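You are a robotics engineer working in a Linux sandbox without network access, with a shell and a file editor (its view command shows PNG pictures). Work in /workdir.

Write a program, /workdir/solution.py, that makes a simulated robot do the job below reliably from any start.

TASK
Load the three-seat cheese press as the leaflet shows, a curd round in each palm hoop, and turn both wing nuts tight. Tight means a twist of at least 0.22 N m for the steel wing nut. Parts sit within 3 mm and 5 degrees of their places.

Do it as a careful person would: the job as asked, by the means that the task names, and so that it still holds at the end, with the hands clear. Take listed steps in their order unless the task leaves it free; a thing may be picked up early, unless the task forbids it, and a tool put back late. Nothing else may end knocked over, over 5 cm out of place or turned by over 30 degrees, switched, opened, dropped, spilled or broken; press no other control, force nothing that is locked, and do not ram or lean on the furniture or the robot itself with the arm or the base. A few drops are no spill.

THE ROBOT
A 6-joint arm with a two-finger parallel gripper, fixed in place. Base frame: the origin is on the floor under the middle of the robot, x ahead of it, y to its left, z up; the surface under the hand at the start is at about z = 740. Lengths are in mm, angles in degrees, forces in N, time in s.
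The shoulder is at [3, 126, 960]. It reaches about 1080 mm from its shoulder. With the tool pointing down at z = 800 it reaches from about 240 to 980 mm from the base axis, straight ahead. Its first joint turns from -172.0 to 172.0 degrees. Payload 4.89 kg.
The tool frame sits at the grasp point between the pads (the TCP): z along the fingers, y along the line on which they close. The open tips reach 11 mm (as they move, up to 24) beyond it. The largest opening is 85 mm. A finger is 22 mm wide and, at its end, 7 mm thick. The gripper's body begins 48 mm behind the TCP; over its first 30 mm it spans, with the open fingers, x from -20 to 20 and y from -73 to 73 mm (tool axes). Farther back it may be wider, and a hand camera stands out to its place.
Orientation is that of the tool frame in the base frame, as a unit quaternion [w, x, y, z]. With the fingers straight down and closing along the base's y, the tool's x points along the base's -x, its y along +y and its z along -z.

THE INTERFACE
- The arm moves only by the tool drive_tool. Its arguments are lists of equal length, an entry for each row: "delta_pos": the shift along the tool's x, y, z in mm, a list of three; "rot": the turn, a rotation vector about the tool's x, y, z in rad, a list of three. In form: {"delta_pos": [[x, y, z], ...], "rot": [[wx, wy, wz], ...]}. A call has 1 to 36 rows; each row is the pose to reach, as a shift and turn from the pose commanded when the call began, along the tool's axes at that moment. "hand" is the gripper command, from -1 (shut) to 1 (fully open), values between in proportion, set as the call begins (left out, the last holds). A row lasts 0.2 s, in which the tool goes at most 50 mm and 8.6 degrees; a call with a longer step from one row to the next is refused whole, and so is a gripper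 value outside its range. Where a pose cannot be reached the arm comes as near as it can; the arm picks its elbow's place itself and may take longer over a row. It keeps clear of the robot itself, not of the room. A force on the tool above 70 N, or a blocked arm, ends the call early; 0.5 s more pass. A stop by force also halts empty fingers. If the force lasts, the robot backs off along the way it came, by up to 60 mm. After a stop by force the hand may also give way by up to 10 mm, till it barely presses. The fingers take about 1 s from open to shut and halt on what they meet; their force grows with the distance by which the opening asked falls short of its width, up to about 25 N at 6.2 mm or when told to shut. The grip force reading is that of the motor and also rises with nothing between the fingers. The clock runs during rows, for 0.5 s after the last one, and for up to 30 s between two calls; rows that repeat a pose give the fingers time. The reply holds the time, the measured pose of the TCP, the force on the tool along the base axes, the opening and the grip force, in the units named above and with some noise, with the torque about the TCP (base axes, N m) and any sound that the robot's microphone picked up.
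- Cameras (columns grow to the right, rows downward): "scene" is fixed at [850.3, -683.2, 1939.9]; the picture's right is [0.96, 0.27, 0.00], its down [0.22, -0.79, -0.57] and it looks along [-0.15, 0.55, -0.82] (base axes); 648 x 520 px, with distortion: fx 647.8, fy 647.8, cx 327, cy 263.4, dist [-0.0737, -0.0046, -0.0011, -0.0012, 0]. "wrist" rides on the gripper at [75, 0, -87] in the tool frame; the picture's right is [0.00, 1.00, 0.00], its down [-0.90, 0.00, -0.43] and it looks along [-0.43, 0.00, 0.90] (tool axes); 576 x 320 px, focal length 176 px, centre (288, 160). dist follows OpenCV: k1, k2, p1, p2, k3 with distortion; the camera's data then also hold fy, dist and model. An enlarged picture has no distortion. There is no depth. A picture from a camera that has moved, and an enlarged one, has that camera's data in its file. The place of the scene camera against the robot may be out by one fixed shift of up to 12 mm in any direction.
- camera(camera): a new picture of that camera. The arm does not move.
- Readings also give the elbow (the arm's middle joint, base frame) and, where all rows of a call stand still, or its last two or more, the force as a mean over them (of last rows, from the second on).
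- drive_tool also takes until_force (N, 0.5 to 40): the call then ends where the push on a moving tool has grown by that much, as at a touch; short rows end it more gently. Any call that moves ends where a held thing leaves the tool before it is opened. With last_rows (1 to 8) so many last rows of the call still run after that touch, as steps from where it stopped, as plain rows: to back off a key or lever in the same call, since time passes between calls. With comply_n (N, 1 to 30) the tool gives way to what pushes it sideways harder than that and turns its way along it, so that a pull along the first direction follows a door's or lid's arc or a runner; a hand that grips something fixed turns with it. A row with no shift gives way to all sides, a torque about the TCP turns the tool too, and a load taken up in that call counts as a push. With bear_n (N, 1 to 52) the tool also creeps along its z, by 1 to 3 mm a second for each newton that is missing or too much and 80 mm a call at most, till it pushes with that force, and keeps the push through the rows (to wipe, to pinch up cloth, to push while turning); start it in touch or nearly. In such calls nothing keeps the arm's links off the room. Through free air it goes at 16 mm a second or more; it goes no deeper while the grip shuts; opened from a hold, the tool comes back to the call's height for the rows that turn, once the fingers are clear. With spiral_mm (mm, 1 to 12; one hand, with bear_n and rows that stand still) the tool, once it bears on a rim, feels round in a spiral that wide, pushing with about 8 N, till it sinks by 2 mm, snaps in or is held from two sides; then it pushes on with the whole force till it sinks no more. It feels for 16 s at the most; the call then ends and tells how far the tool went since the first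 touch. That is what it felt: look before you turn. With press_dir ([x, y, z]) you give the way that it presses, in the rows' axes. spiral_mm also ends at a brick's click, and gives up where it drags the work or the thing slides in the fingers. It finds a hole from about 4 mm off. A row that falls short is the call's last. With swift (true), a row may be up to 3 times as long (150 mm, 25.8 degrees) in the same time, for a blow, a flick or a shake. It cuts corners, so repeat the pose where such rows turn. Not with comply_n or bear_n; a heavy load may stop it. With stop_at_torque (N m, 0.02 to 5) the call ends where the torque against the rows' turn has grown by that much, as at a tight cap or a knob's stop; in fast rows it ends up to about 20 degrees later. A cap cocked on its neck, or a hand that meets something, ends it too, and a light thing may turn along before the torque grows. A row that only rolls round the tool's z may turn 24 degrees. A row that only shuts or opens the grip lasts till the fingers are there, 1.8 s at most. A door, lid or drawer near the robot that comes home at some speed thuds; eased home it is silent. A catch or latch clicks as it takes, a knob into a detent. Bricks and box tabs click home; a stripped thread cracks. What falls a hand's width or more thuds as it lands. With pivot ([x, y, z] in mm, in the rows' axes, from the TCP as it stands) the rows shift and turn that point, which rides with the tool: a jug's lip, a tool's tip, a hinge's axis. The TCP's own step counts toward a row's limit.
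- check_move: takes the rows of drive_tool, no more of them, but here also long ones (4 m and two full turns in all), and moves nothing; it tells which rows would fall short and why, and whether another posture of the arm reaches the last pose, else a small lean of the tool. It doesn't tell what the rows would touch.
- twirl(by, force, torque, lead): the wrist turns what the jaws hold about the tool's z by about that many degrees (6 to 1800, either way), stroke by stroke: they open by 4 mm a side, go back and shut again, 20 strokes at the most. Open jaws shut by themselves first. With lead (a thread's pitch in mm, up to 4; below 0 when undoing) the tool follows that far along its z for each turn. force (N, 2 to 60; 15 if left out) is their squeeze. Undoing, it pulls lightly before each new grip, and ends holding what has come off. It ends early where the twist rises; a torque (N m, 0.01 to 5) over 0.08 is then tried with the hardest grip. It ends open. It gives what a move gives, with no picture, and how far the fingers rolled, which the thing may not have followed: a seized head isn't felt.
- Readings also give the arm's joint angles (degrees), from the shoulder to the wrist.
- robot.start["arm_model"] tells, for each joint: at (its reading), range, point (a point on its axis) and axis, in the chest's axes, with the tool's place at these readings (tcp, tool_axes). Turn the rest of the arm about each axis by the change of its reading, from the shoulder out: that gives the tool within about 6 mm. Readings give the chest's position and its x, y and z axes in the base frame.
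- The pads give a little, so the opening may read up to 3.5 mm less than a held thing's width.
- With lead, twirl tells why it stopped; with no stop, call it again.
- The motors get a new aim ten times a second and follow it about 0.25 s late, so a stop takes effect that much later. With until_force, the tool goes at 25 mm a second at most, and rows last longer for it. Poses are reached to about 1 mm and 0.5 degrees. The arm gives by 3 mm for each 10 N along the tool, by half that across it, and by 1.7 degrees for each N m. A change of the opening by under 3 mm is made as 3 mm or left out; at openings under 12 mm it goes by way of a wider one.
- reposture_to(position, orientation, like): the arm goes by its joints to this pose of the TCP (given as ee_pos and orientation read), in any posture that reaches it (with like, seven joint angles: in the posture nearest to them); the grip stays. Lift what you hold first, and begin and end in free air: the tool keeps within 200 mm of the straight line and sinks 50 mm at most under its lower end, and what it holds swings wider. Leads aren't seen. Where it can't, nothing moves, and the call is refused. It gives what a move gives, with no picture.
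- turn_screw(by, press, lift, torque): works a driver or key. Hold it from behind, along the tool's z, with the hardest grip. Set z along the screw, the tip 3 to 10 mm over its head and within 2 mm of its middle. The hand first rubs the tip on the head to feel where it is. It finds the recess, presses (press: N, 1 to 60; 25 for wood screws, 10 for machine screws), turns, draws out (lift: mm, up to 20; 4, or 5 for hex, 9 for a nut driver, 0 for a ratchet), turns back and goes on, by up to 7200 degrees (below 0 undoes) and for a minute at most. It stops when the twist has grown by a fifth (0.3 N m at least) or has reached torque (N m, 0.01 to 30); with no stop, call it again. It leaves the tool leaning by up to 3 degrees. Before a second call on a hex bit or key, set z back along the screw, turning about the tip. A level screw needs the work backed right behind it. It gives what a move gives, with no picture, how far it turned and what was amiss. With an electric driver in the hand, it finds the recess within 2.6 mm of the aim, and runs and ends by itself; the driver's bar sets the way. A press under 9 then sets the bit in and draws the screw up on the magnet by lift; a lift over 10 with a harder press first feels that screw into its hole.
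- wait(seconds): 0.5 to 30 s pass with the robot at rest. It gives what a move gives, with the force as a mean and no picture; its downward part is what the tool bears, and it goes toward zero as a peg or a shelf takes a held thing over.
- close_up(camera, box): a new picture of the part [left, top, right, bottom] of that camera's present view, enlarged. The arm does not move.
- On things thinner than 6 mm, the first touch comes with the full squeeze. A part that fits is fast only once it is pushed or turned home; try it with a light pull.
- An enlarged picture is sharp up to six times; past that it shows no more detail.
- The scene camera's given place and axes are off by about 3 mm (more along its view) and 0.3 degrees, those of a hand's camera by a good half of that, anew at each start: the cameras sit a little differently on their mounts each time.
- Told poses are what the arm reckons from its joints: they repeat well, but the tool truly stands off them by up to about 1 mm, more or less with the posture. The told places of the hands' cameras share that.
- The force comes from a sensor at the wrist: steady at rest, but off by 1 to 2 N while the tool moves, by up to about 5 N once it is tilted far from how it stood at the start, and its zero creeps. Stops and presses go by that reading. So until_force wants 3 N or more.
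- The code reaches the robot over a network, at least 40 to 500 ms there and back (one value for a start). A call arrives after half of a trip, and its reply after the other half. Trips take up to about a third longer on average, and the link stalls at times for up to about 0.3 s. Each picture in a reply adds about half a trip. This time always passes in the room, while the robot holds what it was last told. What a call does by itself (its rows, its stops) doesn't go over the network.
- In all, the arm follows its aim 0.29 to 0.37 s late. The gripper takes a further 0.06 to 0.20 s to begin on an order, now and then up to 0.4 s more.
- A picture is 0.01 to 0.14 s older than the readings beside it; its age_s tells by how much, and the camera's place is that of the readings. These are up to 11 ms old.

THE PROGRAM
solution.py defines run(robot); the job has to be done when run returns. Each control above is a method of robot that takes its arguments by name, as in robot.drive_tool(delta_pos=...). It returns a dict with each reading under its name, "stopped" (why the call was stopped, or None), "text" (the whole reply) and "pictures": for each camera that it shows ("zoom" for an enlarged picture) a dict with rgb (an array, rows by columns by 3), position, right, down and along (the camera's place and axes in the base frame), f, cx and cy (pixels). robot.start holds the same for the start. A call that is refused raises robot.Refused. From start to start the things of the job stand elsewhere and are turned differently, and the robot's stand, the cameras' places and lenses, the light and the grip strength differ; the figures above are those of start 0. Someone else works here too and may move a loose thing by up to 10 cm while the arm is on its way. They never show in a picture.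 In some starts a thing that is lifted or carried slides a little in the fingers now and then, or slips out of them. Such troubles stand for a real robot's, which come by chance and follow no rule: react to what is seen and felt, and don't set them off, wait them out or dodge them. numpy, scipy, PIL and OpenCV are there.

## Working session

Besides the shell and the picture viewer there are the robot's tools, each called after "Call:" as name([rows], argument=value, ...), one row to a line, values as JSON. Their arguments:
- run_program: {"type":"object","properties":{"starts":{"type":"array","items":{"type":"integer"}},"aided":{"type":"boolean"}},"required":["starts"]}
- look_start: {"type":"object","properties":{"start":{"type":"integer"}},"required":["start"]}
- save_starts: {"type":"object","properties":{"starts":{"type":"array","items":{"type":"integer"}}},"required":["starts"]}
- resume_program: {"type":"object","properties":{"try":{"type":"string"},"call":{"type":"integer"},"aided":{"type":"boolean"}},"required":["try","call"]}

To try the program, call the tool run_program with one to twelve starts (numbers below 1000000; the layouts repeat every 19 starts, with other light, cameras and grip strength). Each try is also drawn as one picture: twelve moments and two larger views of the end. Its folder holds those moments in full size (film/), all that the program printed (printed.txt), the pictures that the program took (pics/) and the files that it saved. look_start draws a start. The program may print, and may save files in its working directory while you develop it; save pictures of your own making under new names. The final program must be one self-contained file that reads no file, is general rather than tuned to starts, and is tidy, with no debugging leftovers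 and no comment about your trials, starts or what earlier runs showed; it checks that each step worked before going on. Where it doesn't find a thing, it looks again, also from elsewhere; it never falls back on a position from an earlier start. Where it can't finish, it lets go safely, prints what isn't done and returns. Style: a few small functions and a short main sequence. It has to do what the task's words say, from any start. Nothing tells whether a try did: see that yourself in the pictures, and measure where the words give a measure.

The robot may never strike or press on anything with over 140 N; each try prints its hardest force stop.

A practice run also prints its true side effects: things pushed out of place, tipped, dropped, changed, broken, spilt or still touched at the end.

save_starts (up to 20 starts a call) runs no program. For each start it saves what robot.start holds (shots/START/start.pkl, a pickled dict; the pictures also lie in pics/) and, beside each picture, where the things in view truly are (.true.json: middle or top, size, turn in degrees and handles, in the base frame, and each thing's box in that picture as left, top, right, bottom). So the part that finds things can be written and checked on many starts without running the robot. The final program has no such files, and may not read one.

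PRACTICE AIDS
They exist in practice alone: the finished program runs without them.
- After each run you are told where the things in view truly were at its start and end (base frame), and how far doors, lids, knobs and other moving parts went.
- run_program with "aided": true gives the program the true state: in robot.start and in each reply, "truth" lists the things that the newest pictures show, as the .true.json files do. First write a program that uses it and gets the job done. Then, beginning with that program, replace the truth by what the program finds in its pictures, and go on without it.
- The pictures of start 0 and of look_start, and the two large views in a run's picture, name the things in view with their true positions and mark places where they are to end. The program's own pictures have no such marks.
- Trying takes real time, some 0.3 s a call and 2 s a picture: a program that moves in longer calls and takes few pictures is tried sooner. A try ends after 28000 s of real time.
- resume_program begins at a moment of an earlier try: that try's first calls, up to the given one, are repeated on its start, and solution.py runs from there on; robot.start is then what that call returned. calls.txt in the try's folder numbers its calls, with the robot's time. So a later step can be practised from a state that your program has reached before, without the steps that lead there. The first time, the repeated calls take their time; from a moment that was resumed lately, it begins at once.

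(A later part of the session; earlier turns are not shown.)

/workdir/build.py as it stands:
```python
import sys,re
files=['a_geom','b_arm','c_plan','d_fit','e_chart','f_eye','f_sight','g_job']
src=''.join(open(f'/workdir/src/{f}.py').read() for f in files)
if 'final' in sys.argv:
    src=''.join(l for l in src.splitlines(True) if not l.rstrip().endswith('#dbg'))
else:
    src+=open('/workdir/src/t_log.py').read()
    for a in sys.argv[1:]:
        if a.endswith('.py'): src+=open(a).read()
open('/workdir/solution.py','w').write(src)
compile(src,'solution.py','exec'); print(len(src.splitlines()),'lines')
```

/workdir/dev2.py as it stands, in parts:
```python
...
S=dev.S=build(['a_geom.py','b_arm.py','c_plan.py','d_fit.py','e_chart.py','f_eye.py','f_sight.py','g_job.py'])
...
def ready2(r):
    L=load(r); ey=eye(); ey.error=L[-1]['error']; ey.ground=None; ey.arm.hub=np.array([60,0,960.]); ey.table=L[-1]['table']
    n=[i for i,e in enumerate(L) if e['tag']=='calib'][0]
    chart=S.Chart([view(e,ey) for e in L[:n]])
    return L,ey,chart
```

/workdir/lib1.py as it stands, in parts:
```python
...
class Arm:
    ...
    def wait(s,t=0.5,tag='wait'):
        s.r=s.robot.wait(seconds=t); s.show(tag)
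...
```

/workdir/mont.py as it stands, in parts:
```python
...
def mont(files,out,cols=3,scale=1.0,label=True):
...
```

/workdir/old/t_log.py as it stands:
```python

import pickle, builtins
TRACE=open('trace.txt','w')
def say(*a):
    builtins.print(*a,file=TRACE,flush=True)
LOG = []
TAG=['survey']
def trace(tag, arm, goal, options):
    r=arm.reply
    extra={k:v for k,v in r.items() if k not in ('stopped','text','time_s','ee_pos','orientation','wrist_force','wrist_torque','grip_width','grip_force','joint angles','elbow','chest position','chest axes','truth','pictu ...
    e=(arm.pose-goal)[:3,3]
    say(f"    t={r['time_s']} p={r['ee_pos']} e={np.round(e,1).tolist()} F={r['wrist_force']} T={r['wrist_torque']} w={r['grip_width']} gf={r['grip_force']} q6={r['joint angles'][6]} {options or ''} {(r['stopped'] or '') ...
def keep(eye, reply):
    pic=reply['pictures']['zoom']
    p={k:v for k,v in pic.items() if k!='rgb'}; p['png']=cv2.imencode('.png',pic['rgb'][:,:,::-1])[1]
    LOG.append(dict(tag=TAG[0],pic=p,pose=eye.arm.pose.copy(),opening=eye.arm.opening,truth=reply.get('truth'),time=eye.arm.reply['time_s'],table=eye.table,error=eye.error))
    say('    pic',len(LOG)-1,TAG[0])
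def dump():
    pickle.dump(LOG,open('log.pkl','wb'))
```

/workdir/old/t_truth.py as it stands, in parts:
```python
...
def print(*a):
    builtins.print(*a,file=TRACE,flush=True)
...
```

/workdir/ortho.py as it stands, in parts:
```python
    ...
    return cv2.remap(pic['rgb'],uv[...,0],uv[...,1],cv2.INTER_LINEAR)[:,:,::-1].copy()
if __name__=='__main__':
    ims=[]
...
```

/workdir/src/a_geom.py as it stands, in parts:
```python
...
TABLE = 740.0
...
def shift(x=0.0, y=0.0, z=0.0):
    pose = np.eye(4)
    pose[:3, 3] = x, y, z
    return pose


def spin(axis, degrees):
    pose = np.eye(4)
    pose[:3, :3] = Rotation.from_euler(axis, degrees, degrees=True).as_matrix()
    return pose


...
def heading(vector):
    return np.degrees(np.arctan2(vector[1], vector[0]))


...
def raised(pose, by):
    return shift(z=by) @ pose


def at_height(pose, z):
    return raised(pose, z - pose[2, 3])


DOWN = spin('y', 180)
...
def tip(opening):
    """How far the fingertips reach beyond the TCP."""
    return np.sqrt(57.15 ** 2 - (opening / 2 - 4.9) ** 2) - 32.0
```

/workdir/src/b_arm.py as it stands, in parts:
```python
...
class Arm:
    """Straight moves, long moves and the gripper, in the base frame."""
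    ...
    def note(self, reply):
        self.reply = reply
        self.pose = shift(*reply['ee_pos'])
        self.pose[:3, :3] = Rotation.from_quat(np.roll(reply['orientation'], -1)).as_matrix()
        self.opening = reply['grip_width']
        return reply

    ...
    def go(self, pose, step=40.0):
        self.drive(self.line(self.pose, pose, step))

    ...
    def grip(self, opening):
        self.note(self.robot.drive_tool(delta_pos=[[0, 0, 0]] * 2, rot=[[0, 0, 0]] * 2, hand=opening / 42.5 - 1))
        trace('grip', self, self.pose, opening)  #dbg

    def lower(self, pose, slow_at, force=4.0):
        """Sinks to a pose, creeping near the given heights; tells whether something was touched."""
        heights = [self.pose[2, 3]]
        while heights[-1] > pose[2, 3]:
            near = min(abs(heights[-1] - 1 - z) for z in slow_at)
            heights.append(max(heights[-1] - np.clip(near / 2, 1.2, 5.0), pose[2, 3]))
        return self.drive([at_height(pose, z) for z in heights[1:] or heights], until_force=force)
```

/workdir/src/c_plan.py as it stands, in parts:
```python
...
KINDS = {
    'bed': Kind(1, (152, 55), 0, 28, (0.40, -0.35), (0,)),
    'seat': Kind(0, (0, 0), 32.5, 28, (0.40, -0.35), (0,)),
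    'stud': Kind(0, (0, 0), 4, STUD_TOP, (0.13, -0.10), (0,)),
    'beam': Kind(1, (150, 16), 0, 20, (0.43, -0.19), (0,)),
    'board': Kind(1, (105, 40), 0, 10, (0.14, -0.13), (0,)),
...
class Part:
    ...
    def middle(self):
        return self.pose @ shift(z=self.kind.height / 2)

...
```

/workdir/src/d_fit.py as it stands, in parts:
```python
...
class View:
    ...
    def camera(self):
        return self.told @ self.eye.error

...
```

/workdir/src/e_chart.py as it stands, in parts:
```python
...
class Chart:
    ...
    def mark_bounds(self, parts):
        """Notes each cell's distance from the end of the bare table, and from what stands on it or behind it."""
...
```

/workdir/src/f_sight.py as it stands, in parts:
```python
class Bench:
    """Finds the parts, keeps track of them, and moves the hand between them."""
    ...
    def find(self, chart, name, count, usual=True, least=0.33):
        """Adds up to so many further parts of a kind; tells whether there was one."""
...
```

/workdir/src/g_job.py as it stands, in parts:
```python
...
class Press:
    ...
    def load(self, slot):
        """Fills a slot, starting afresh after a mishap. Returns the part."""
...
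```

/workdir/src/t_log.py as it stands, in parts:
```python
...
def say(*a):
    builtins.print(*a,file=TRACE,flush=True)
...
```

Call:
resume_program(try="019_start0", call=384, aided=true)

```text
start 0: the program ran to its end; ended at 973 s after 27 calls; force stops 0; side effects: none; picture: runs/020_start0/film.png
truly, at the start (base frame, mm): three-seat press bed middle [564.0, 65.0, 805.0], turned -155.0 degrees; plaited palm hoop middle [720.0, 293.0, 762.0], turned 138.0 degrees; fresh curd round middle [264.0, 280.0, 755.0], turned 142.0 degrees; beech follower middle [912.0, -205.0, 758.0], turned 68.0 degrees; plaited palm hoop middle [853.0, 167.0, 762.0], turned -34.0 degrees; fresh curd round middle [535.0, 536.0, 755.0], turned -145.0 degrees; beech follower middle [827.0, -118.0, 758.0], turned 99.0 degrees; plaited palm hoop middle [775.0, 50.0, 762.0], turned 120.0 degrees; fresh curd round middle [405.0, 143.0, 755.0], turned 108.0 degrees; beech follower middle [972.0, -44.0, 758.0], turned -36.0 degrees; dark press beam middle [669.0, 253.0, 750.0], turned -45.0 degrees; brass collar middle [541.0, 286.0, 746.0], turned -31.0 degrees; brass collar middle [517.0, 220.0, 746.0], turned 95.0 degrees; steel wing nut middle [209.0, 465.0, 747.0], turned 142.0 degrees; steel wing nut middle [498.0, 417.0, 747.0], turned -166.0 degrees; white draining board middle [378.0, 378.0, 745.0], turned -45.0 degrees
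truly, at the end (base frame, mm): three-seat press bed middle [563.0, 65.0, 805.0], turned -155.0 degrees; plaited palm hoop middle [562.0, 66.0, 783.0], turned 176.0 degrees; beech follower middle [563.0, 66.0, 809.0], turned 108.0 degrees; plaited palm hoop middle [635.0, 100.0, 783.0], turned 8.0 degrees; beech follower middle [492.0, 32.0, 809.0], turned 139.0 degrees; plaited palm hoop middle [491.0, 31.0, 783.0], turned 144.0 degrees; beech follower middle [634.0, 100.0, 809.0], turned -10.0 degrees; dark press beam middle [563.0, 65.0, 837.0], turned 26.0 degrees; brass collar middle [680.0, 122.0, 853.0], turned -20.0 degrees; brass collar middle [446.0, 9.0, 853.0], turned 104.0 degrees; steel wing nut middle [680.0, 121.0, 872.0], turned 10.0 degrees; steel wing nut middle [445.0, 10.0, 871.0], turned 153.0 degrees; white draining board middle [378.0, 378.0, 745.0], turned -45.0 degrees
.5, 900.7]
orientation: [0.0, 0.965, -0.261, 0.0]
wrist_force: [0.5, 1.0, 3.0]
mean force: [0.27, 0.74, 2.92]
wrist_torque: [0.01, 0.07, 0.03]
grip_width: 4.0
grip_force: 21.6
joint angles: [-18.6, -6.2, 0.0, 133.9, 127.6, 90.0, -168.4]
elbow: [18.9, 21.0, 1383.0]
joints allow a turn about the tool's z of: [340.0, 0.0]
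chest position: [-0.0, -0.1, 960.0]
chest axes: [[1.0, 0.0, 0.0], [0.0, 1.0, 0.0], [0.0, 0.0, 1.0]]
step1 q6 -167.0 yaw -31.6 z 900.8 F [1.4, 0.5, 0.4] T [0.02, 0.11, 0.1] w 4.0 21.0  
step2 q6 -165.8 yaw -32.6 z 900.8 F [3.6, 1.2, 2.5] T [0.02, 0.02, 0.16] w 4.0 21.0  
step3 q6 -164.2 yaw -34.3 z 900.8 F [3.7, 1.0, 2.1] T [0.04, 0.05, 0.19] w 4.0 21.0  
step4 q6 -162.8 yaw -35.7 z 900.8 F [3.7, 1.1, 2.5] T [0.04, 0.07, 0.21] w 4.0 21.0  
step5 q6 -161.9 yaw -37.0 z 900.9 F [3.9, 1.4, 2.6] T [-0.01, 0.01, 0.18] w 4.0 21.5  
step6 q6 -160.0 yaw -38.9 z 901.1 F [4.4, 1.7, 2.2] T [0.09, 0.07, 0.14] w 4.0 21.1  
step7 q6 -158.4 yaw -40.2 z 901.2 F [3.2, 1.2, 2.7] T [0.11, 0.04, 0.13] w 4.5 21.2  
step8 q6 -156.7 yaw -41.9 z 901.2 F [3.8, 1.3, 2.0] T [0.07, 0.06, 0.13] w 4.5 21.1  
step9 q6 -155.7 yaw -43.2 z 901.3 F [5.7, 5.7, 2.9] T [0.11, -0.03, 0.15] w 4.5 21.4  
step10 q6 -153.9 yaw -45.0 z 901.2 F [6.4, 5.8, 1.7] T [0.12, 0.01, 0.11] w 4.5 21.3  
step11 q6 -152.3 yaw -46.3 z 901.2 F [6.0, 5.8, 2.3] T [0.14, -0.01, 0.1] w 4.5 21.1  
step12 q6 -150.5 yaw -48.0 z 901.3 F [6.3, 5.5, 1.9] T [0.17, -0.03, 0.14] w 4.5 21.4  
step13 q6 -149.4 yaw -49.3 z 901.3 F [5.8, 5.7, 2.3] T [0.13, -0.05, 0.1] w 4.5 21.0  
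step14 q6 -147.6 yaw -51.1 z 901.0 F [0.3, 6.0, 2.6] T [0.15, 0.07, 0.01] w 0.0 14.7  
step15 q6 -146.4 yaw -52.5 z 900.9 F [-0.9, 5.7, 4.0] T [0.18, 0.01, 0.04] w 0.0 14.8  
wait q6 -146.4 yaw -52.5 z 900.9 F [-0.7, 5.5, 3.8] T [0.19, 0.05, 0.04] w 0.0 15.4  
open q6 -146.3 yaw -52.5 z 901.1 F [2.4, 2.2, -1.3] T [0.04, -0.07, -0.05] w 20.8 0.1  
shut q6 -146.4 yaw -52.5 z 901.4 F [0.1, 0.9, 0.5] T [0.0, 0.03, 0.0] w 0.0 20.1  
step0 q6 -145.2 yaw -53.5 z 901.2 F [-1.3, 5.2, 2.3] T [0.12, 0.01, 0.03] w 0.0 19.6  
step1 q6 -144.2 yaw -54.4 z 901.1 F [-1.8, 5.6, 3.1] T [0.13, 0.03, 0.04] w 0.0 20.2  
step2 q6 -143.1 yaw -55.5 z 901.2 F [-1.8, 5.6, 3.5] T [0.15, 0.06, 0.02] w 0.0 21.1  
step3 q6 -142.4 yaw -56.5 z 901.1 F [-1.7, 5.8, 3.6] T [0.13, 0.05, 0.03] w 0.0 20.0  
step4 q6 -141.2 yaw -57.4 z 901.0 F [-1.5, 5.1, 2.9] T [0.16, 0.04, 0.03] w 0.0 20.5  
open q6 -141.0 yaw -57.5 z 901.5 F [2.3, 1.7, -0.6] T [0.04, -0.04, -0.05] w 20.8 0.0
```

```bash
cd /workdir && head -30 runs/020_start0/printed.txt | cut -c1-250; ls runs/020_start0 runs/020_start0/film; grep -n "q6=-16[0-9]" runs/019_start0/trace.txt | tail -3
```

```text
start q6 -170.1 yaw -28.6 z 900.7 F [3.8, 3.0, 0.1] T [0.09, 0.05, 0.05] w 4.0 21.7  
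comply q6 -169.9 yaw -28.7 z 900.7 F [0.6, 0.2, 0.1] T [0.03, 0.04, 0.02] w 4.0 20.8  
step0 q6 -168.4 yaw -30.3 z 900.7 F [0.5, 1.0, 3.0] T [0.01, 0.07, 0.03] w 4.0 21.6  
time_s: 931.2
ee_pos: [448.0, 11.5, 900.7]
orientation: [0.0, 0.965, -0.261, 0.0]
wrist_force: [0.5, 1.0, 3.0]
mean force: [0.27, 0.74, 2.92]
wrist_torque: [0.01, 0.07, 0.03]
grip_width: 4.0
grip_force: 21.6
joint angles: [-18.6, -6.2, 0.0, 133.9, 127.6, 90.0, -168.4]
elbow: [18.9, 21.0, 1383.0]
joints allow a turn about the tool's z of: [340.0, 0.0]
chest position: [-0.0, -0.1, 960.0]
chest axes: [[1.0, 0.0, 0.0], [0.0, 1.0, 0.0], [0.0, 0.0, 1.0]]
step1 q6 -167.0 yaw -31.6 z 900.8 F [1.4, 0.5, 0.4] T [0.02, 0.11, 0.1] w 4.0 21.0  
step2 q6 -165.8 yaw -32.6 z 900.8 F [3.6, 1.2, 2.5] T [0.02, 0.02, 0.16] w 4.0 21.0  
step3 q6 -164.2 yaw -34.3 z 900.8 F [3.7, 1.0, 2.1] T [0.04, 0.05, 0.19] w 4.0 21.0  
step4 q6 -162.8 yaw -35.7 z 900.8 F [3.7, 1.1, 2.5] T [0.04, 0.07, 0.21] w 4.0 21.0  
step5 q6 -161.9 yaw -37.0 z 900.9 F [3.9, 1.4, 2.6] T [-0.01, 0.01, 0.18] w 4.0 21.5  
step6 q6 -160.0 yaw -38.9 z 901.1 F [4.4, 1.7, 2.2] T [0.09, 0.07, 0.14] w 4.0 21.1  
step7 q6 -158.4 yaw -40.2 z 901.2 F [3.2, 1.2, 2.7] T [0.11, 0.04, 0.13] w 4.5 21.2  
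step8 q6 -156.7 yaw -41.9 z 901.2 F [3.8, 1.3, 2.0] T [0.07, 0.06, 0.13] w 4.5 21.1  
step9 q6 -155.7 yaw -43.2 z 901.3 F [5.7, 5.7, 2.9] T [0.11, -0.03, 0.15] w 4.5 21.4  
step10 q6 -153.9 yaw -45.0 z 901.2 F [6.4, 5.8, 1.7] T [0.12, 0.01, 0.11] w 4.5 21.3  
step11 q6 -152.3 yaw -46.3 z 901.2 F [6.0, 5.8, 2.3] T [0.14, -0.01, 0.1] w 4.5 21.1  
step12 q6 -150.5 yaw -48.0 z 901.3 F [6.3, 5.5, 1.9] T [0.17, -0.03, 0.14] w 4.5 21.4  
step13 q6 -149.4 yaw -49.3 z 901.3 F [5.8, 5.7, 2.3] T [0.13, -0.05, 0.1] w 4.5 21.0  
step14 q6 -147.6 yaw -51.1 z 901.0 F [0.3, 6.0, 2.6] T [0.15, 0.07, 0.01] w 0.0 14.7  
runs/020_start0:
calls.txt
film
film.png
printed.txt
solution.py
trace.txt

runs/020_start0/film:
00_0s.png
01_43s.png
02_80s.png
03_120s.png
04_174s.png
05_221s.png
06_315s.png
07_391s.png
08_549s.png
09_774s.png
10_863s.png
11_973s.png
680:    t=973.0 p=[681.9, 121.3, 899.9] e=[0.0, 0.0, 0.0] F=[0.4, -0.1, 0.2] T=[-0.02, 0.06, -0.01] w=20.0 gf=0.0 q6=-166.7 20.0  
681:    t=974.0 p=[681.6, 121.6, 927.6] e=[-0.3, 0.3, -0.3] F=[0.3, 0.1, -0.2] T=[-0.01, 0.05, -0.03] w=20.0 gf=0.1 q6=-166.7   
682:    t=975.0 p=[682.1, 121.3, 945.3] e=[0.5, -0.3, 0.3] F=[-0.1, -0.2, -0.3] T=[0.03, -0.02, -0.03] w=20.0 gf=0.2 q6=-166.7   
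```

View /workdir/runs/020_start0/film.png

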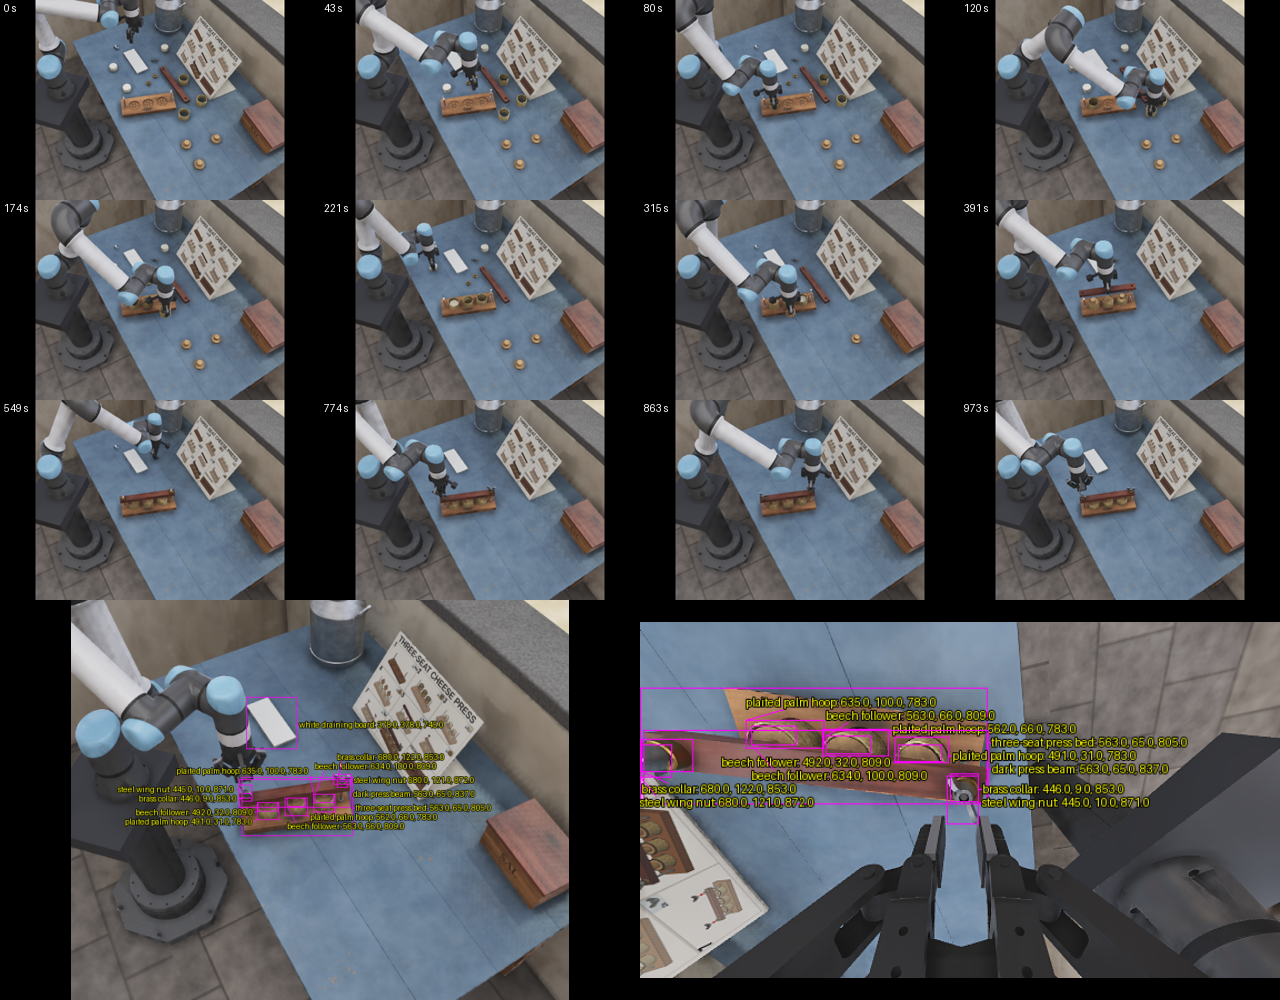

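```bash
cd /workdir && cat > x1.py <<'EOF'

def run(robot):
    np.set_printoptions(suppress=True)
    arm = Arm.__new__(Arm); arm.robot = robot; arm.hub = np.array([0, 0, 960.]); arm.held = None; arm.note(robot.start)
    def nut(r):
        T = [t for t in r.get('truth') or [] if 'nut' in t['name']]
        if not T: return None
        t = min(T, key=lambda t: np.hypot(*(np.array(t['centre'][:2]) - arm.pose[:2, 3])))
        return {k: v for k, v in t.items() if k not in ('name', 'box', 'size', 'boxes', 'in picture')}
    def show(tag):
        r = arm.reply
        say(tag, 'yaw', round(heading(arm.pose[:, 0]), 1), 'z', r['ee_pos'], 'F', r['wrist_force'], 'T', r['wrist_torque'], 'w', r['grip_width'], r['grip_force'], (r['stopped'] or '')[:200], r.get('sound', ''), nut(r))
    show('start')
    arm.grip(34)
    pose = shift(445.9, 10.4, TABLE + 119.6 + 4 + tip(18)) @ spin('z', heading(arm.pose[:, 0]) + 180) @ DOWN
    arm.go(at_height(pose, arm.pose[2, 3]))
    arm.lower(pose, [pose[2, 3]]); show('low')
    arm.grip(0); show('shut')
    for k in range(30):
        arm.note(robot.drive_tool(delta_pos=[[0, 0, 0]] * 4, rot=[[0, 0, np.radians(2.5)]] * 4)); show(f'step{k}')
        if arm.reply['wrist_torque'][2] > 0.6: break
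    arm.note(robot.wait(seconds=2)); show('wait')
    arm.grip(34); show('open')
    arm.go(raised(arm.pose, 40))
    arm.note(robot.camera(camera='wrist')); show('end')
EOF
python build.py x1.py
```

```text
1304 lines
```

Call:
resume_program(try="019_start0", call=382, aided=true)

```text
start 0: the program crashed; ended at 982 s after 37 calls; force stops 0; side effects: none; picture: runs/021_start0/film.png
truly, at the start (base frame, mm): three-seat press bed middle [564.0, 65.0, 805.0], turned -155.0 degrees; plaited palm hoop middle [720.0, 293.0, 762.0], turned 138.0 degrees; fresh curd round middle [264.0, 280.0, 755.0], turned 142.0 degrees; beech follower middle [912.0, -205.0, 758.0], turned 68.0 degrees; plaited palm hoop middle [853.0, 167.0, 762.0], turned -34.0 degrees; fresh curd round middle [535.0, 536.0, 755.0], turned -145.0 degrees; beech follower middle [827.0, -118.0, 758.0], turned 99.0 degrees; plaited palm hoop middle [775.0, 50.0, 762.0], turned 120.0 degrees; fresh curd round middle [405.0, 143.0, 755.0], turned 108.0 degrees; beech follower middle [972.0, -44.0, 758.0], turned -36.0 degrees; dark press beam middle [669.0, 253.0, 750.0], turned -45.0 degrees; brass collar middle [541.0, 286.0, 746.0], turned -31.0 degrees; brass collar middle [517.0, 220.0, 746.0], turned 95.0 degrees; steel wing nut middle [209.0, 465.0, 747.0], turned 142.0 degrees; steel wing nut middle [498.0, 417.0, 747.0], turned -166.0 degrees; white draining board middle [378.0, 378.0, 745.0], turned -45.0 degrees
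truly, at the end (base frame, mm): three-seat press bed middle [563.0, 66.0, 805.0], turned -155.0 degrees; plaited palm hoop middle [563.0, 67.0, 783.0], turned 176.0 degrees; beech follower middle [564.0, 67.0, 809.0], turned 108.0 degrees; plaited palm hoop middle [636.0, 100.0, 783.0], turned 8.0 degrees; beech follower middle [493.0, 32.0, 809.0], turned 139.0 degrees; plaited palm hoop middle [492.0, 32.0, 783.0], turned 144.0 degrees; beech follower middle [635.0, 100.0, 809.0], turned -11.0 degrees; dark press beam middle [563.0, 66.0, 837.0], turned 26.0 degrees; brass collar middle [681.0, 122.0, 853.0], turned -20.0 degrees; brass collar middle [446.0, 10.0, 852.0], turned 103.0 degrees; steel wing nut middle [681.0, 121.0, 872.0], turned 9.0 degrees; steel wing nut middle [446.0, 11.0, 871.0], turned 110.0 degrees; white draining board middle [378.0, 378.0, 745.0], turned -45.0 degrees
Traceback (most recent call last):
  File "solution.py", line 1304, in run
    arm.note(robot.camera(camera='wrist')); show('end')
    ~~~~~~~~^^^^^^^^^^^^^^^^^^^^^^^^^^^^^^
  File "solution.py", line 96, in note
    self.pose = shift(*reply['ee_pos'])
                       ~~~~~^^^^^^^^^^
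KeyError: 'ee_pos'
```

```bash
cd /workdir && grep -v "^    " runs/021_start0/trace.txt | cut -c1-260
```

```text
start yaw -28.7 z [446.0, 11.9, 927.0] F [0.5, -0.1, 0.1] T [0.01, 0.1, -0.01] w 26.0 0.1   {'centre': [446.0, 11.0, 871.0], 'yaw': 172.0, 'tilt': 0, 'foot_top_z': [859.0, 884.0]}
low yaw -28.7 z [445.9, 10.6, 888.3] F [0.2, -0.5, 0.4] T [0.07, 0.04, 0.0] w 34.0 0.1   {'centre': [446.0, 11.0, 871.0], 'yaw': 172.0, 'tilt': 0, 'foot_top_z': [859.0, 884.0]}
shut yaw -28.7 z [445.9, 10.7, 888.2] F [0.7, 0.5, 0.5] T [0.04, 0.02, -0.01] w 17.5 24.9   {'centre': [446.0, 11.0, 871.0], 'yaw': 172.0, 'tilt': 0, 'foot_top_z': [859.0, 884.0]}
step0 yaw -31.2 z [445.9, 10.7, 888.6] F [0.3, -0.2, 1.7] T [0.04, 0.05, 0.02] w 17.2 24.4   {'centre': [446.0, 11.0, 871.0], 'yaw': 172.0, 'tilt': 0, 'foot_top_z': [859.0, 884.0]}
step1 yaw -33.8 z [445.9, 10.6, 888.9] F [0.1, 0.0, 1.0] T [0.0, 0.02, 0.05] w 17.2 24.6   {'centre': [446.0, 11.0, 871.0], 'yaw': 172.0, 'tilt': 0, 'foot_top_z': [859.0, 884.0]}
step2 yaw -36.3 z [446.0, 10.6, 889.1] F [-0.2, -0.1, 3.3] T [0.05, 0.04, 0.07] w 16.8 25.2   {'centre': [446.0, 11.0, 871.0], 'yaw': 172.0, 'tilt': 0, 'foot_top_z': [859.0, 884.0]}
step3 yaw -38.8 z [446.0, 10.6, 889.2] F [-0.3, -0.3, 3.2] T [0.04, 0.06, 0.12] w 16.8 24.7   {'centre': [446.0, 11.0, 871.0], 'yaw': 170.0, 'tilt': 0, 'foot_top_z': [859.0, 884.0]}
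step4 yaw -41.0 z [446.0, 10.6, 889.2] F [-0.2, -0.2, 3.0] T [0.02, 0.08, 0.12] w 16.8 24.7   {'centre': [446.0, 11.0, 871.0], 'yaw': 167.0, 'tilt': 0, 'foot_top_z': [859.0, 884.0]}
step5 yaw -43.3 z [446.0, 10.6, 889.2] F [-0.1, -0.3, 3.4] T [0.04, 0.07, 0.15] w 16.8 24.5   {'centre': [446.0, 11.0, 871.0], 'yaw': 165.0, 'tilt': 0, 'foot_top_z': [859.0, 884.0]}
step6 yaw -46.2 z [446.0, 10.6, 889.2] F [0.0, 0.2, 3.2] T [0.0, 0.08, 0.15] w 16.8 24.9   {'centre': [446.0, 11.0, 871.0], 'yaw': 162.0, 'tilt': 0, 'foot_top_z': [859.0, 884.0]}
step7 yaw -48.4 z [446.0, 10.6, 889.2] F [-0.2, -0.1, 3.1] T [0.01, 0.05, 0.17] w 16.8 25.4   {'centre': [446.0, 11.0, 871.0], 'yaw': 160.0, 'tilt': 0, 'foot_top_z': [859.0, 884.0]}
step8 yaw -50.9 z [446.0, 10.6, 889.2] F [-0.2, -0.1, 3.1] T [0.02, 0.08, 0.21] w 16.8 24.8   {'centre': [446.0, 11.0, 871.0], 'yaw': 158.0, 'tilt': 0, 'foot_top_z': [859.0, 884.0]}
step9 yaw -53.4 z [446.0, 10.6, 889.2] F [-0.3, -0.1, 3.0] T [0.0, 0.04, 0.21] w 16.8 25.1   {'centre': [446.0, 11.0, 871.0], 'yaw': 156.0, 'tilt': 0, 'foot_top_z': [859.0, 884.0]}
step10 yaw -55.5 z [446.0, 10.6, 889.2] F [-0.4, -0.1, 3.2] T [0.01, 0.03, 0.22] w 16.8 24.1   {'centre': [446.0, 11.0, 871.0], 'yaw': 153.0, 'tilt': 0, 'foot_top_z': [859.0, 884.0]}
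step11 yaw -58.3 z [446.0, 10.6, 889.2] F [-0.3, 0.0, 3.2] T [0.02, 0.05, 0.25] w 16.8 25.3   {'centre': [446.0, 11.0, 871.0], 'yaw': 151.0, 'tilt': 0, 'foot_top_z': [859.0, 884.0]}
step12 yaw -60.9 z [446.0, 10.5, 889.2] F [-0.3, -0.6, 3.2] T [0.0, 0.06, 0.29] w 16.8 24.6   {'centre': [446.0, 11.0, 871.0], 'yaw': 149.0, 'tilt': 0, 'foot_top_z': [859.0, 884.0]}
step13 yaw -63.1 z [446.0, 10.5, 889.2] F [-0.2, -0.6, 3.2] T [0.06, 0.04, 0.26] w 16.8 25.3   {'centre': [446.0, 11.0, 871.0], 'yaw': 146.0, 'tilt': 0, 'foot_top_z': [859.0, 884.0]}
step14 yaw -65.8 z [446.0, 10.6, 889.1] F [-0.2, -0.5, 3.1] T [0.01, 0.07, 0.32] w 16.8 24.3   {'centre': [446.0, 11.0, 871.0], 'yaw': 144.0, 'tilt': 0, 'foot_top_z': [859.0, 884.0]}
step15 yaw -68.2 z [446.0, 10.6, 889.1] F [0.0, -0.2, 3.6] T [0.01, 0.1, 0.32] w 16.8 24.4   {'centre': [446.0, 11.0, 871.0], 'yaw': 142.0, 'tilt': 0, 'foot_top_z': [859.0, 884.0]}
step16 yaw -70.7 z [446.0, 10.6, 889.1] F [-0.1, -0.4, 3.2] T [-0.01, 0.03, 0.33] w 16.8 24.6   {'centre': [446.0, 11.0, 871.0], 'yaw': 139.0, 'tilt': 0, 'foot_top_z': [859.0, 884.0]}
step17 yaw -73.2 z [446.0, 10.6, 889.1] F [-0.4, -0.1, 3.1] T [-0.06, 0.02, 0.39] w 16.8 25.0   {'centre': [446.0, 11.0, 871.0], 'yaw': 137.0, 'tilt': 0, 'foot_top_z': [859.0, 884.0]}
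step18 yaw -75.6 z [446.0, 10.6, 889.1] F [0.4, -0.8, 2.4] T [0.06, 0.02, 0.38] w 16.8 24.7   {'centre': [446.0, 11.0, 871.0], 'yaw': 134.0, 'tilt': 0, 'foot_top_z': [858.0, 884.0]}
step19 yaw -78.0 z [446.0, 10.6, 889.1] F [0.1, -0.3, 3.0] T [-0.03, 0.07, 0.46] w 17.2 25.2   {'centre': [446.0, 11.0, 871.0], 'yaw': 132.0, 'tilt': 0, 'foot_top_z': [858.0, 884.0]}
step20 yaw -80.6 z [446.0, 10.6, 889.1] F [-1.4, 0.2, 4.4] T [-0.17, -0.08, 0.39] w 17.2 24.7   {'centre': [446.0, 11.0, 871.0], 'yaw': 130.0, 'tilt': 0, 'foot_top_z': [858.0, 884.0]}
step21 yaw -82.9 z [445.9, 10.6, 889.1] F [0.9, -1.0, 2.8] T [0.18, 0.11, 0.34] w 17.2 24.6   {'centre': [446.0, 11.0, 871.0], 'yaw': 127.0, 'tilt': 0, 'foot_top_z': [858.0, 884.0]}
step22 yaw -85.5 z [445.9, 10.6, 889.1] F [-0.8, -0.2, 4.7] T [0.1, 0.07, 0.45] w 17.2 24.5   {'centre': [446.0, 11.0, 871.0], 'yaw': 125.0, 'tilt': 0, 'foot_top_z': [858.0, 884.0]}
step23 yaw -88.1 z [445.9, 10.6, 889.1] F [0.9, -0.8, 2.2] T [-0.12, -0.01, 0.46] w 17.2 24.9   {'centre': [446.0, 11.0, 871.0], 'yaw': 123.0, 'tilt': 0, 'foot_top_z': [858.0, 884.0]}
step24 yaw -90.3 z [445.9, 10.6, 889.1] F [-1.0, 0.2, 5.5] T [-0.06, 0.02, 0.55] w 17.2 25.1   {'centre': [446.0, 11.0, 871.0], 'yaw': 120.0, 'tilt': 0, 'foot_top_z': [858.0, 884.0]}
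step25 yaw -92.8 z [445.9, 10.6, 889.1] F [0.5, -0.8, 2.0] T [-0.16, -0.07, 0.49] w 17.2 24.6   {'centre': [446.0, 11.0, 871.0], 'yaw': 118.0, 'tilt': 0, 'foot_top_z': [858.0, 884.0]}
step26 yaw -95.5 z [445.9, 10.6, 889.1] F [-1.1, 0.3, 5.3] T [0.05, 0.06, 0.59] w 17.2 24.7   {'centre': [446.0, 11.0, 871.0], 'yaw': 115.0, 'tilt': 0, 'foot_top_z': [858.0, 884.0]}
step27 yaw -97.9 z [445.9, 10.6, 889.1] F [0.9, -1.0, 2.4] T [0.16, 0.1, 0.56] w 17.2 24.9   {'centre': [446.0, 11.0, 871.0], 'yaw': 113.0, 'tilt': 0, 'foot_top_z': [858.0, 883.0]}
step28 yaw -100.4 z [445.9, 10.6, 889.1] F [-1.4, -0.3, 5.2] T [0.11, 0.03, 0.68] w 17.5 24.4   {'centre': [446.0, 11.0, 871.0], 'yaw': 111.0, 'tilt': 0, 'foot_top_z': [858.0, 883.0]}
wait yaw -100.6 z [445.9, 10.6, 889.1] F [0.9, -1.3, 1.6] T [0.05, 0.01, 0.41] w 17.2 24.8   {'centre': [446.0, 11.0, 871.0], 'yaw': 110.0, 'tilt': 0, 'foot_top_z': [858.0, 883.0]}
open yaw -101.1 z [445.8, 10.7, 888.1] F [0.3, -0.2, 0.3] T [0.01, 0.03, 0.01] w 34.5 0.0   {'centre': [446.0, 11.0, 871.0], 'yaw': 110.0, 'tilt': 0, 'foot_top_z': [858.0, 884.0]}
```

```bash
cd /workdir && grep -n "beam" runs/019_start7/trace.txt | cut -c1-200; n=$(grep -n "grasp beam" runs/019_start7/trace.txt | sed -n 2p | cut -d: -f1); sed -n "$n,+10p" runs/019_start7/trace.txt | cut -c1-330; ls runs/019_start7/film; python - <<'EOF'
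import pickle
s=pickle.load(open('/workdir/shots/7/start.pkl','rb'))
import numpy as np
m=s['arm_model']
for k,v in m.items(): print(k, np.round(v,2).tolist() if not isinstance(v,str) else v)
print(s['chest position'], s['elbow'], s['ee_pos'])
EOF
```

```text
22:  found beam 0.79 [ 660.1 -363.   740. ] 0
314:  grasp beam [ 660. -363.  768.] merit -1.0 room 0 slant 0 roll -40 opening 48
317:    pic 58 far beam
318:  look beam 0.74 [ 659.4 -362.1  740. ] tilt 0 moved 1.1 ERR [-0.6  0.9  0. ] ttilt 0
319:  grasp beam [ 658. -353.  769.] merit -0.3 room 9 slant 45 roll 138 opening 48
324:  MISHAP the fingers met something beside a beam
327:  grasp beam [ 659. -362.  768.] merit -1.1 room 0 slant 0 roll -40 opening 48
330:    pic 59 far beam
331:  look beam 0.74 [ 659.6 -363.2  740. ] tilt 0 moved 1.1 ERR [-0.4 -0.2  0. ] ttilt 0
332:  grasp beam [ 660. -363.  768.] merit -0.5 room 0 slant 0 roll -40 opening 48
343:  placed beam high -0.1
348:    pic 62 done beam
349:  seated beam 0.62 [-0.5 -1.1] -0.0 free [-0.3 -0.3 -3.1] 0.5 ERR [ 0.  -1.4 -0. ] ttilt 0
  grasp beam [ 658. -353.  769.] merit -0.3 room 9 slant 45 roll 138 opening 48
  travel cost 27 height 204
    t=403.9 p=[657.8, -352.4, 912.0] e=[-0.4, 0.6, 0.6] F=[0.0, -1.3, -0.5] T=[0.09, -0.04, 0.01] w=47.9 gf=0.2 q6=-138.0 {'hand': 0.12941176470588234}  
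    t=405.3 p=[658.3, -353.8, 813.5] e=[0.1, -0.8, -0.3] F=[0.3, -1.2, -0.4] T=[0.08, -0.01, -0.02] w=47.9 gf=0.0 q6=-138.0 {'hand': 0.12941176470588234}  
    t=409.5 p=[658.2, -364.0, 794.2] e=[0.0, -11.0, 25.4] F=[-0.4, -0.2, 0.0] T=[0.0, -0.07, 0.02] w=47.9 gf=0.1 q6=-139.5 {'until_force': 4.0} stopped in row 13: the arm was blocked (forearm on something outside); {'the forearm leant on something, up to 75 N': '', 'hardest press of base, trunk or arm so far': '79 N', 'stops so 
  MISHAP the fingers met something beside a beam
    t=411.2 p=[658.1, -364.5, 794.1] e=[0.0, 0.0, 0.0] F=[0.1, -0.3, -0.1] T=[0.02, -0.05, -0.01] w=63.9 gf=0.1 q6=-139.5 63.9  {'hardest press of base, trunk or arm so far': '79 N', 'stops so far': 1}
    t=412.8 p=[657.4, -363.9, 945.2] e=[-0.7, 0.6, 0.2] F=[-0.1, -1.1, -0.6] T=[0.04, -0.07, 0.01] w=63.9 gf=0.2 q6=-139.5   {'hardest press of base, trunk or arm so far': '79 N', 'stops so far': 1}
  grasp beam [ 659. -362.  768.] merit -1.1 room 0 slant 0 roll -40 opening 48
  travel cost 66 height 205
    t=421.4 p=[625.7, -341.3, 944.8] e=[0.5, 0.1, -0.2] F=[-0.6, -0.6, -0.4] T=[0.08, -0.07, 0.0] w=47.9 gf=0.1 q6=39.6 {'hand': 0.12941176470588234}  {'hardest press of base, trunk or arm so far': '79 N', 'stops so far': 1}
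00_0s.png
01_42s.png
02_79s.png
03_123s.png
04_172s.png
05_225s.png
06_321s.png
07_404s.png
08_573s.png
09_801s.png
10_894s.png
11_1047s.png
at [-57.63, 5.91, 0.0, 95.03, 100.96, 90.0, -57.61]
range [[-170.0, 170.0], [-95.0, 112.0], [0.0, 0.0], [2.0, 164.0], [-66.0, 273.0], [-170.0, 170.0], [-175.0, 175.0]]
point [[60.0, 0.0, 0.0], [176.6, 73.9, 0.0], [176.6, 73.9, 0.0], [89.3, -33.2, 422.7], [295.4, -358.3, 348.3], [402.6, -290.3, 348.3], [456.2, -374.8, 248.4]]
axis [[0.0, 0.0, 1.0], [0.84, 0.54, 0.0], [0.0, 0.0, 0.0], [0.84, 0.54, 0.0], [-0.84, -0.54, 0.0], [-0.54, 0.84, -0.0], [0.0, -0.0, -1.0]]Traceback (most recent call last):
  File "<stdin>", line 5, in <module>
    return _wrapfunc(a, 'round', decimals=decimals, out=out)
    return _wrapit(obj, method, *args, **kwds)
    result = getattr(arr, method)(*args, **kwds)
numpy._core._exceptions._UFuncOutputCastingError: Cannot cast ufunc 'multiply' output from dtype('float64') to dtype('bool') with casting rule 'same_kind'
```

View /workdir/runs/019_start7/film.png

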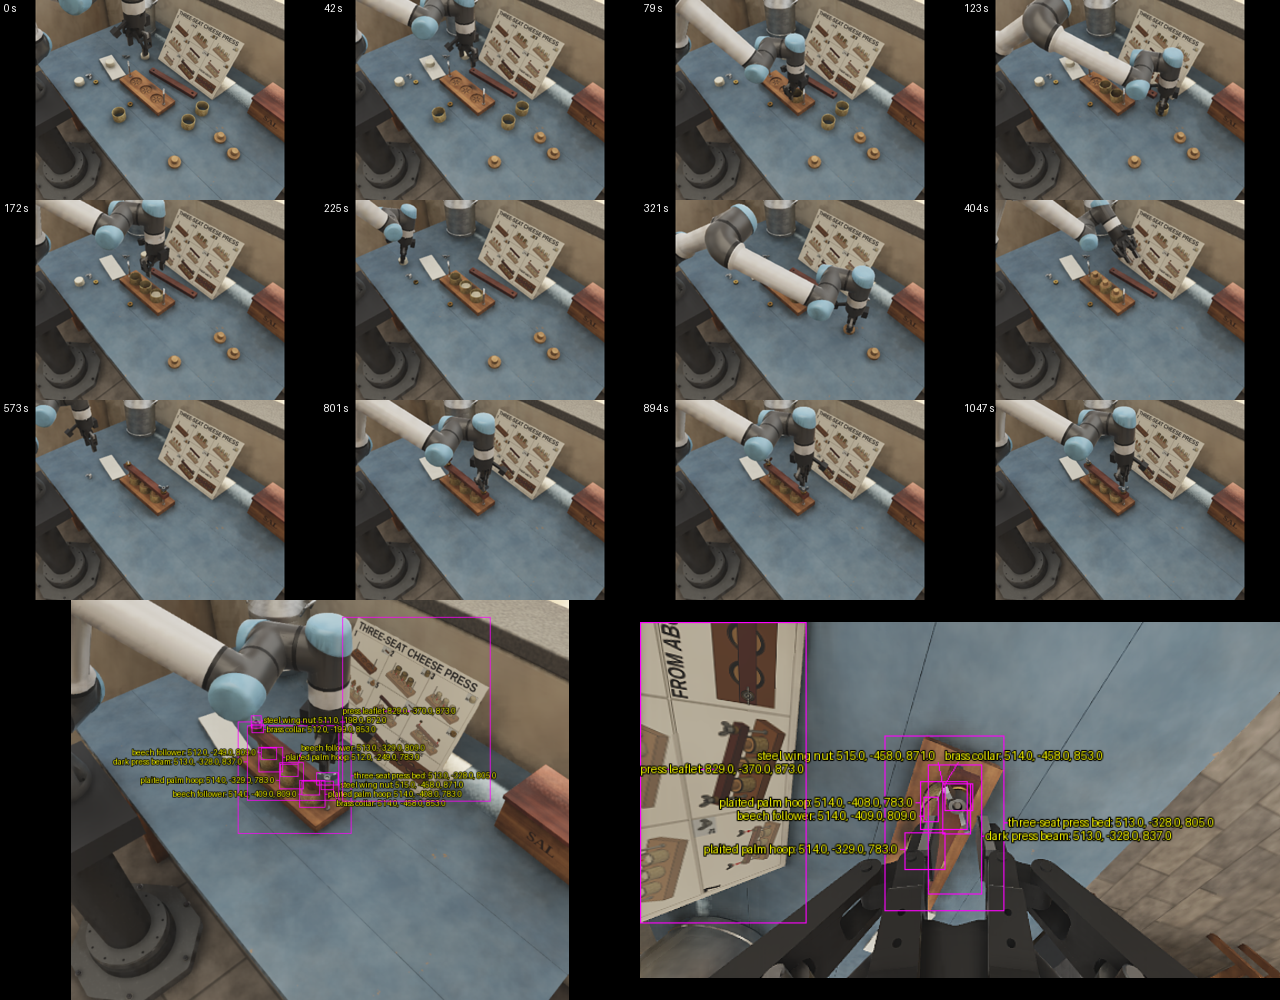

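```bash
cd /workdir && cat dev2.py ds.py t12.py; ls runs/*/log.pkl | tr '\n' ' '
```

```text
from dev import *
import dev
S=dev.S=build(['a_geom.py','b_arm.py','c_plan.py','d_fit.py','e_chart.py','f_eye.py','f_sight.py','g_job.py'])
S.say=lambda *a:None
def ready2(r):
    L=load(r); ey=eye(); ey.error=L[-1]['error']; ey.ground=None; ey.arm.hub=np.array([60,0,960.]); ey.table=L[-1]['table']
    n=[i for i,e in enumerate(L) if e['tag']=='calib'][0]
    chart=S.Chart([view(e,ey) for e in L[:n]])
    return L,ey,chart
import pickle,cv2,numpy as np,glob
def load(d):
    L=pickle.load(open(d+'/log.pkl','rb'))
    return L
def rgb(e): return cv2.imdecode(e['pic']['png'],1)[:,:,::-1].copy()
def pic(e): return dict(e['pic'],rgb=rgb(e))
from dev import *
S=build(['a_geom.py','b_arm.py','c_plan.py','d_fit.py','e_chart.py','f_eye.py','f_sight.py','g_job.py'])
import dev; dev.S=S
S.say=lambda *a:None
ims=[]
for r in sys.argv[1:]:
    L=load('runs/'+r); ey,V,bed,pose=calibrated(L); ey.ground=None; ey.arm.hub=np.array([60,0,960.]); ey.table=L[-1].get('table')
    b=S.Bench.__new__(S.Bench); b.eye=ey; b.parts=[]; b.doubts=[]
    c=b.chart=S.Chart([view(e,ey) for e in L if e['tag']=='survey'])
    for name,kind in S.KINDS.items(): b.find(b.chart,name,kind.count)
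    b.clearance=b.chart.clearance(b.parts)
    M=c.colours+ey.ground; im=np.clip(np.exp(np.dstack([M[...,1]+M[...,2],M[...,2],M[...,0]+M[...,2]]))-10,0,255).astype(np.uint8)
    im[b.clearance==0,2]=255; im[~c.seen]=0
    for p in b.parts: 
        q=(p.middle[:2,3]-c.low)/3; cv2.circle(im,(int(q[1]),int(q[0])),2,(0,255,0),-1)
    x,y,w,h=cv2.boundingRect(np.uint8(c.seen))
    ims.append(im[y:y+h,x:x+w][::-1,::-1].copy())
mont(ims,'tmp/m.png',3,1.0)
runs/010_start7/log.pkl runs/011_start7/log.pkl runs/013_start0/log.pkl runs/013_start1/log.pkl runs/013_start2/log.pkl runs/013_start3/log.pkl runs/013_start4/log.pkl runs/013_start5/log.pkl runs/016_start10/log.pkl runs/016_start12/log.pkl runs/016_start13/log.pkl runs/016_start17/log.pkl runs/016_start18/log.pkl runs/016_start19/log.pkl runs/016_start24/log.pkl runs/016_start43/log.pkl runs/016_start51/log.pkl runs/016_start6/log.pkl runs/016_start8/log.pkl runs/016_start9/log.pkl runs/017_start0/log.pkl runs/017_start7/log.pkl runs/018_start0/log.pkl runs/018_start7/log.pkl runs/019_start0/log.pkl runs/019_start7/log.pkl 
```

```bash
cd /workdir && cat dev.py; cat > t17.py <<'EOF'
from dev2 import *
import pickle, os
def bench_of(r):
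    L,ey,chart=ready2('runs/'+r)
    b=S.Bench.__new__(S.Bench); b.eye=ey; b.arm=ey.arm; b.parts=[]; b.doubts=[]; b.chart=chart
    for name,kind in S.KINDS.items(): b.find(chart,name,kind.count)
    chart.mark_bounds(b.parts)
    return L,b
if __name__=='__main__':
    ims=[]
    for r in sys.argv[1:]:
        L,b=bench_of(r); c=b.chart; ey=b.eye
        M=c.colours+ey.ground; im=np.clip(np.exp(np.dstack([M[...,1]+M[...,2],M[...,2],M[...,0]+M[...,2]]))-10,0,255).astype(np.uint8)
        im[c.clear<=0,2]=255; im[~c.seen]=0
        for p in b.parts:
            q=(p.middle[:2,3]-c.low)/3; cv2.circle(im,(int(q[1]),int(q[0])),2,(0,255,0),-1)
        x,y,w,h=cv2.boundingRect(np.uint8(c.seen))
        ims.append(im[y:y+h,x:x+w][::-1,::-1].copy())
        print([ (t['name'],t['centre'],t.get('size'),t['yaw'],t['tilt']) for e in L for t in (e['truth'] or []) if 'leaflet' in t['name']][:1])
    mont(ims,'tmp/m.png',3,1.5 if len(ims)<3 else 0.8)
EOF
python t17.py 019_start7 019_start0
```

```text
import numpy as np, cv2, pickle, glob, time, builtins
from ds import load, rgb, pic
from mont import mont
np.set_printoptions(precision=2,suppress=True,linewidth=200)
import sys
def build(files):
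    g={'__name__':'sol'}
    import types; m=types.ModuleType('sol'); sys.modules['sol']=m
    exec(compile(''.join(open('src/'+f).read() for f in files),'sol','exec'),m.__dict__); return m
S=build(['a_geom.py','b_arm.py','c_plan.py','d_fit.py','e_chart.py'])
MOUNT = S.shift(75, 0, -87) @ np.array([[0, -.9026, -.4305, 0], [1, 0, 0, 0], [0, -.4305, .9026, 0], [0, 0, 0, 1]])
class O: pass
def eye():
    e=O(); e.arm=O(); e.mount=MOUNT; e.error=np.eye(4); return e
def view(e,ey):
    ey.arm.opening=e['opening']; v=S.View(pic(e),ey); v.rgb=rgb(e); v.entry=e; return v
def tparts(e):
    out=[]
    for t in e['truth'] or []:
        name=[k for k in S.KINDS if k in t['name']]
        if not name: continue
        name=name[0]; h={'bed':130}.get(name,S.KINDS[name].height); tilt=t['tilt']
        pose=S.shift(*t['centre'])@S.spin('z',t['yaw'])@S.spin('x',tilt if name=='nut' and tilt>45 else 0)@S.shift(z=-h/2)
        if tilt<3 and abs(pose[2,3]-740)<1: pose[2,3]=740
        p=S.Part(name,pose); p.tilt=tilt; out.append(p)
    return out
def draw(v,items,reach=1.2,up=2,marks=True):
    im=cv2.resize(v.rgb[:,:,::-1],None,fx=up,fy=up,interpolation=cv2.INTER_CUBIC)
    m=cv2.resize(v.open,None,fx=up,fy=up,interpolation=cv2.INTER_NEAREST); im[...,0]=np.where(m<.5,np.minimum(im[...,0].astype(int)+60,255),im[...,0])
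    for name,pose in items:
        P,N,_=v.outline(name,pose,200,marks)
        for q in (v.project(S.moved(pose,P))+.5)*up-.5: cv2.circle(im,(int(round(q[0]*4)),int(round(q[1]*4))),4,(0,0,255),-1,cv2.LINE_AA,2)
    return im
def calibrated(L):
    ey=eye(); V=[view(e,ey) for e in L if e['tag']=='calib']
    bed=[p for p in tparts(V[0].entry) if p.name=='bed'][0]
    return ey,V,bed,S.calibrate(ey,V,bed.pose)
def vals(T): 
    from scipy.spatial.transform import Rotation
    return np.r_[T[:3,3],Rotation.from_matrix(T[:3,:3]).as_rotvec(degrees=True)]
RUNS=['runs/011_start7']+[f'runs/013_start{n}' for n in range(6)]
SURV=[f'runs/016_start{n}' for n in (6,8,9,10,12,13,17,18,19,24,43,51)]
def alltruth(L,tags=('survey','calib')):
    out=[]
    for e in L:
        if e['tag'] in tags:
            for p in tparts(e):
                if not any(q.name==p.name and S.apart(q.middle,p.middle)<12 for q in out): out.append(p)
    return out
def ready(r):
    L=load(r); ey,V,bed,pose=calibrated(L); ey.ground=None; ey.arm.hub=np.array([60,0,960.]); ey.table=L[-1].get('table')
    chart=S.Chart([view(e,ey) for e in L if e['tag']=='survey'])
    return L,ey,chart,pose
[('press leaflet', [829.0, -370.0, 873.0], [420.0, 193.0, 265.0], -91.0, 0)]
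[('press leaflet', [832.0, 416.0, 873.0], [420.0, 193.0, 265.0], -49.0, 0)]
```

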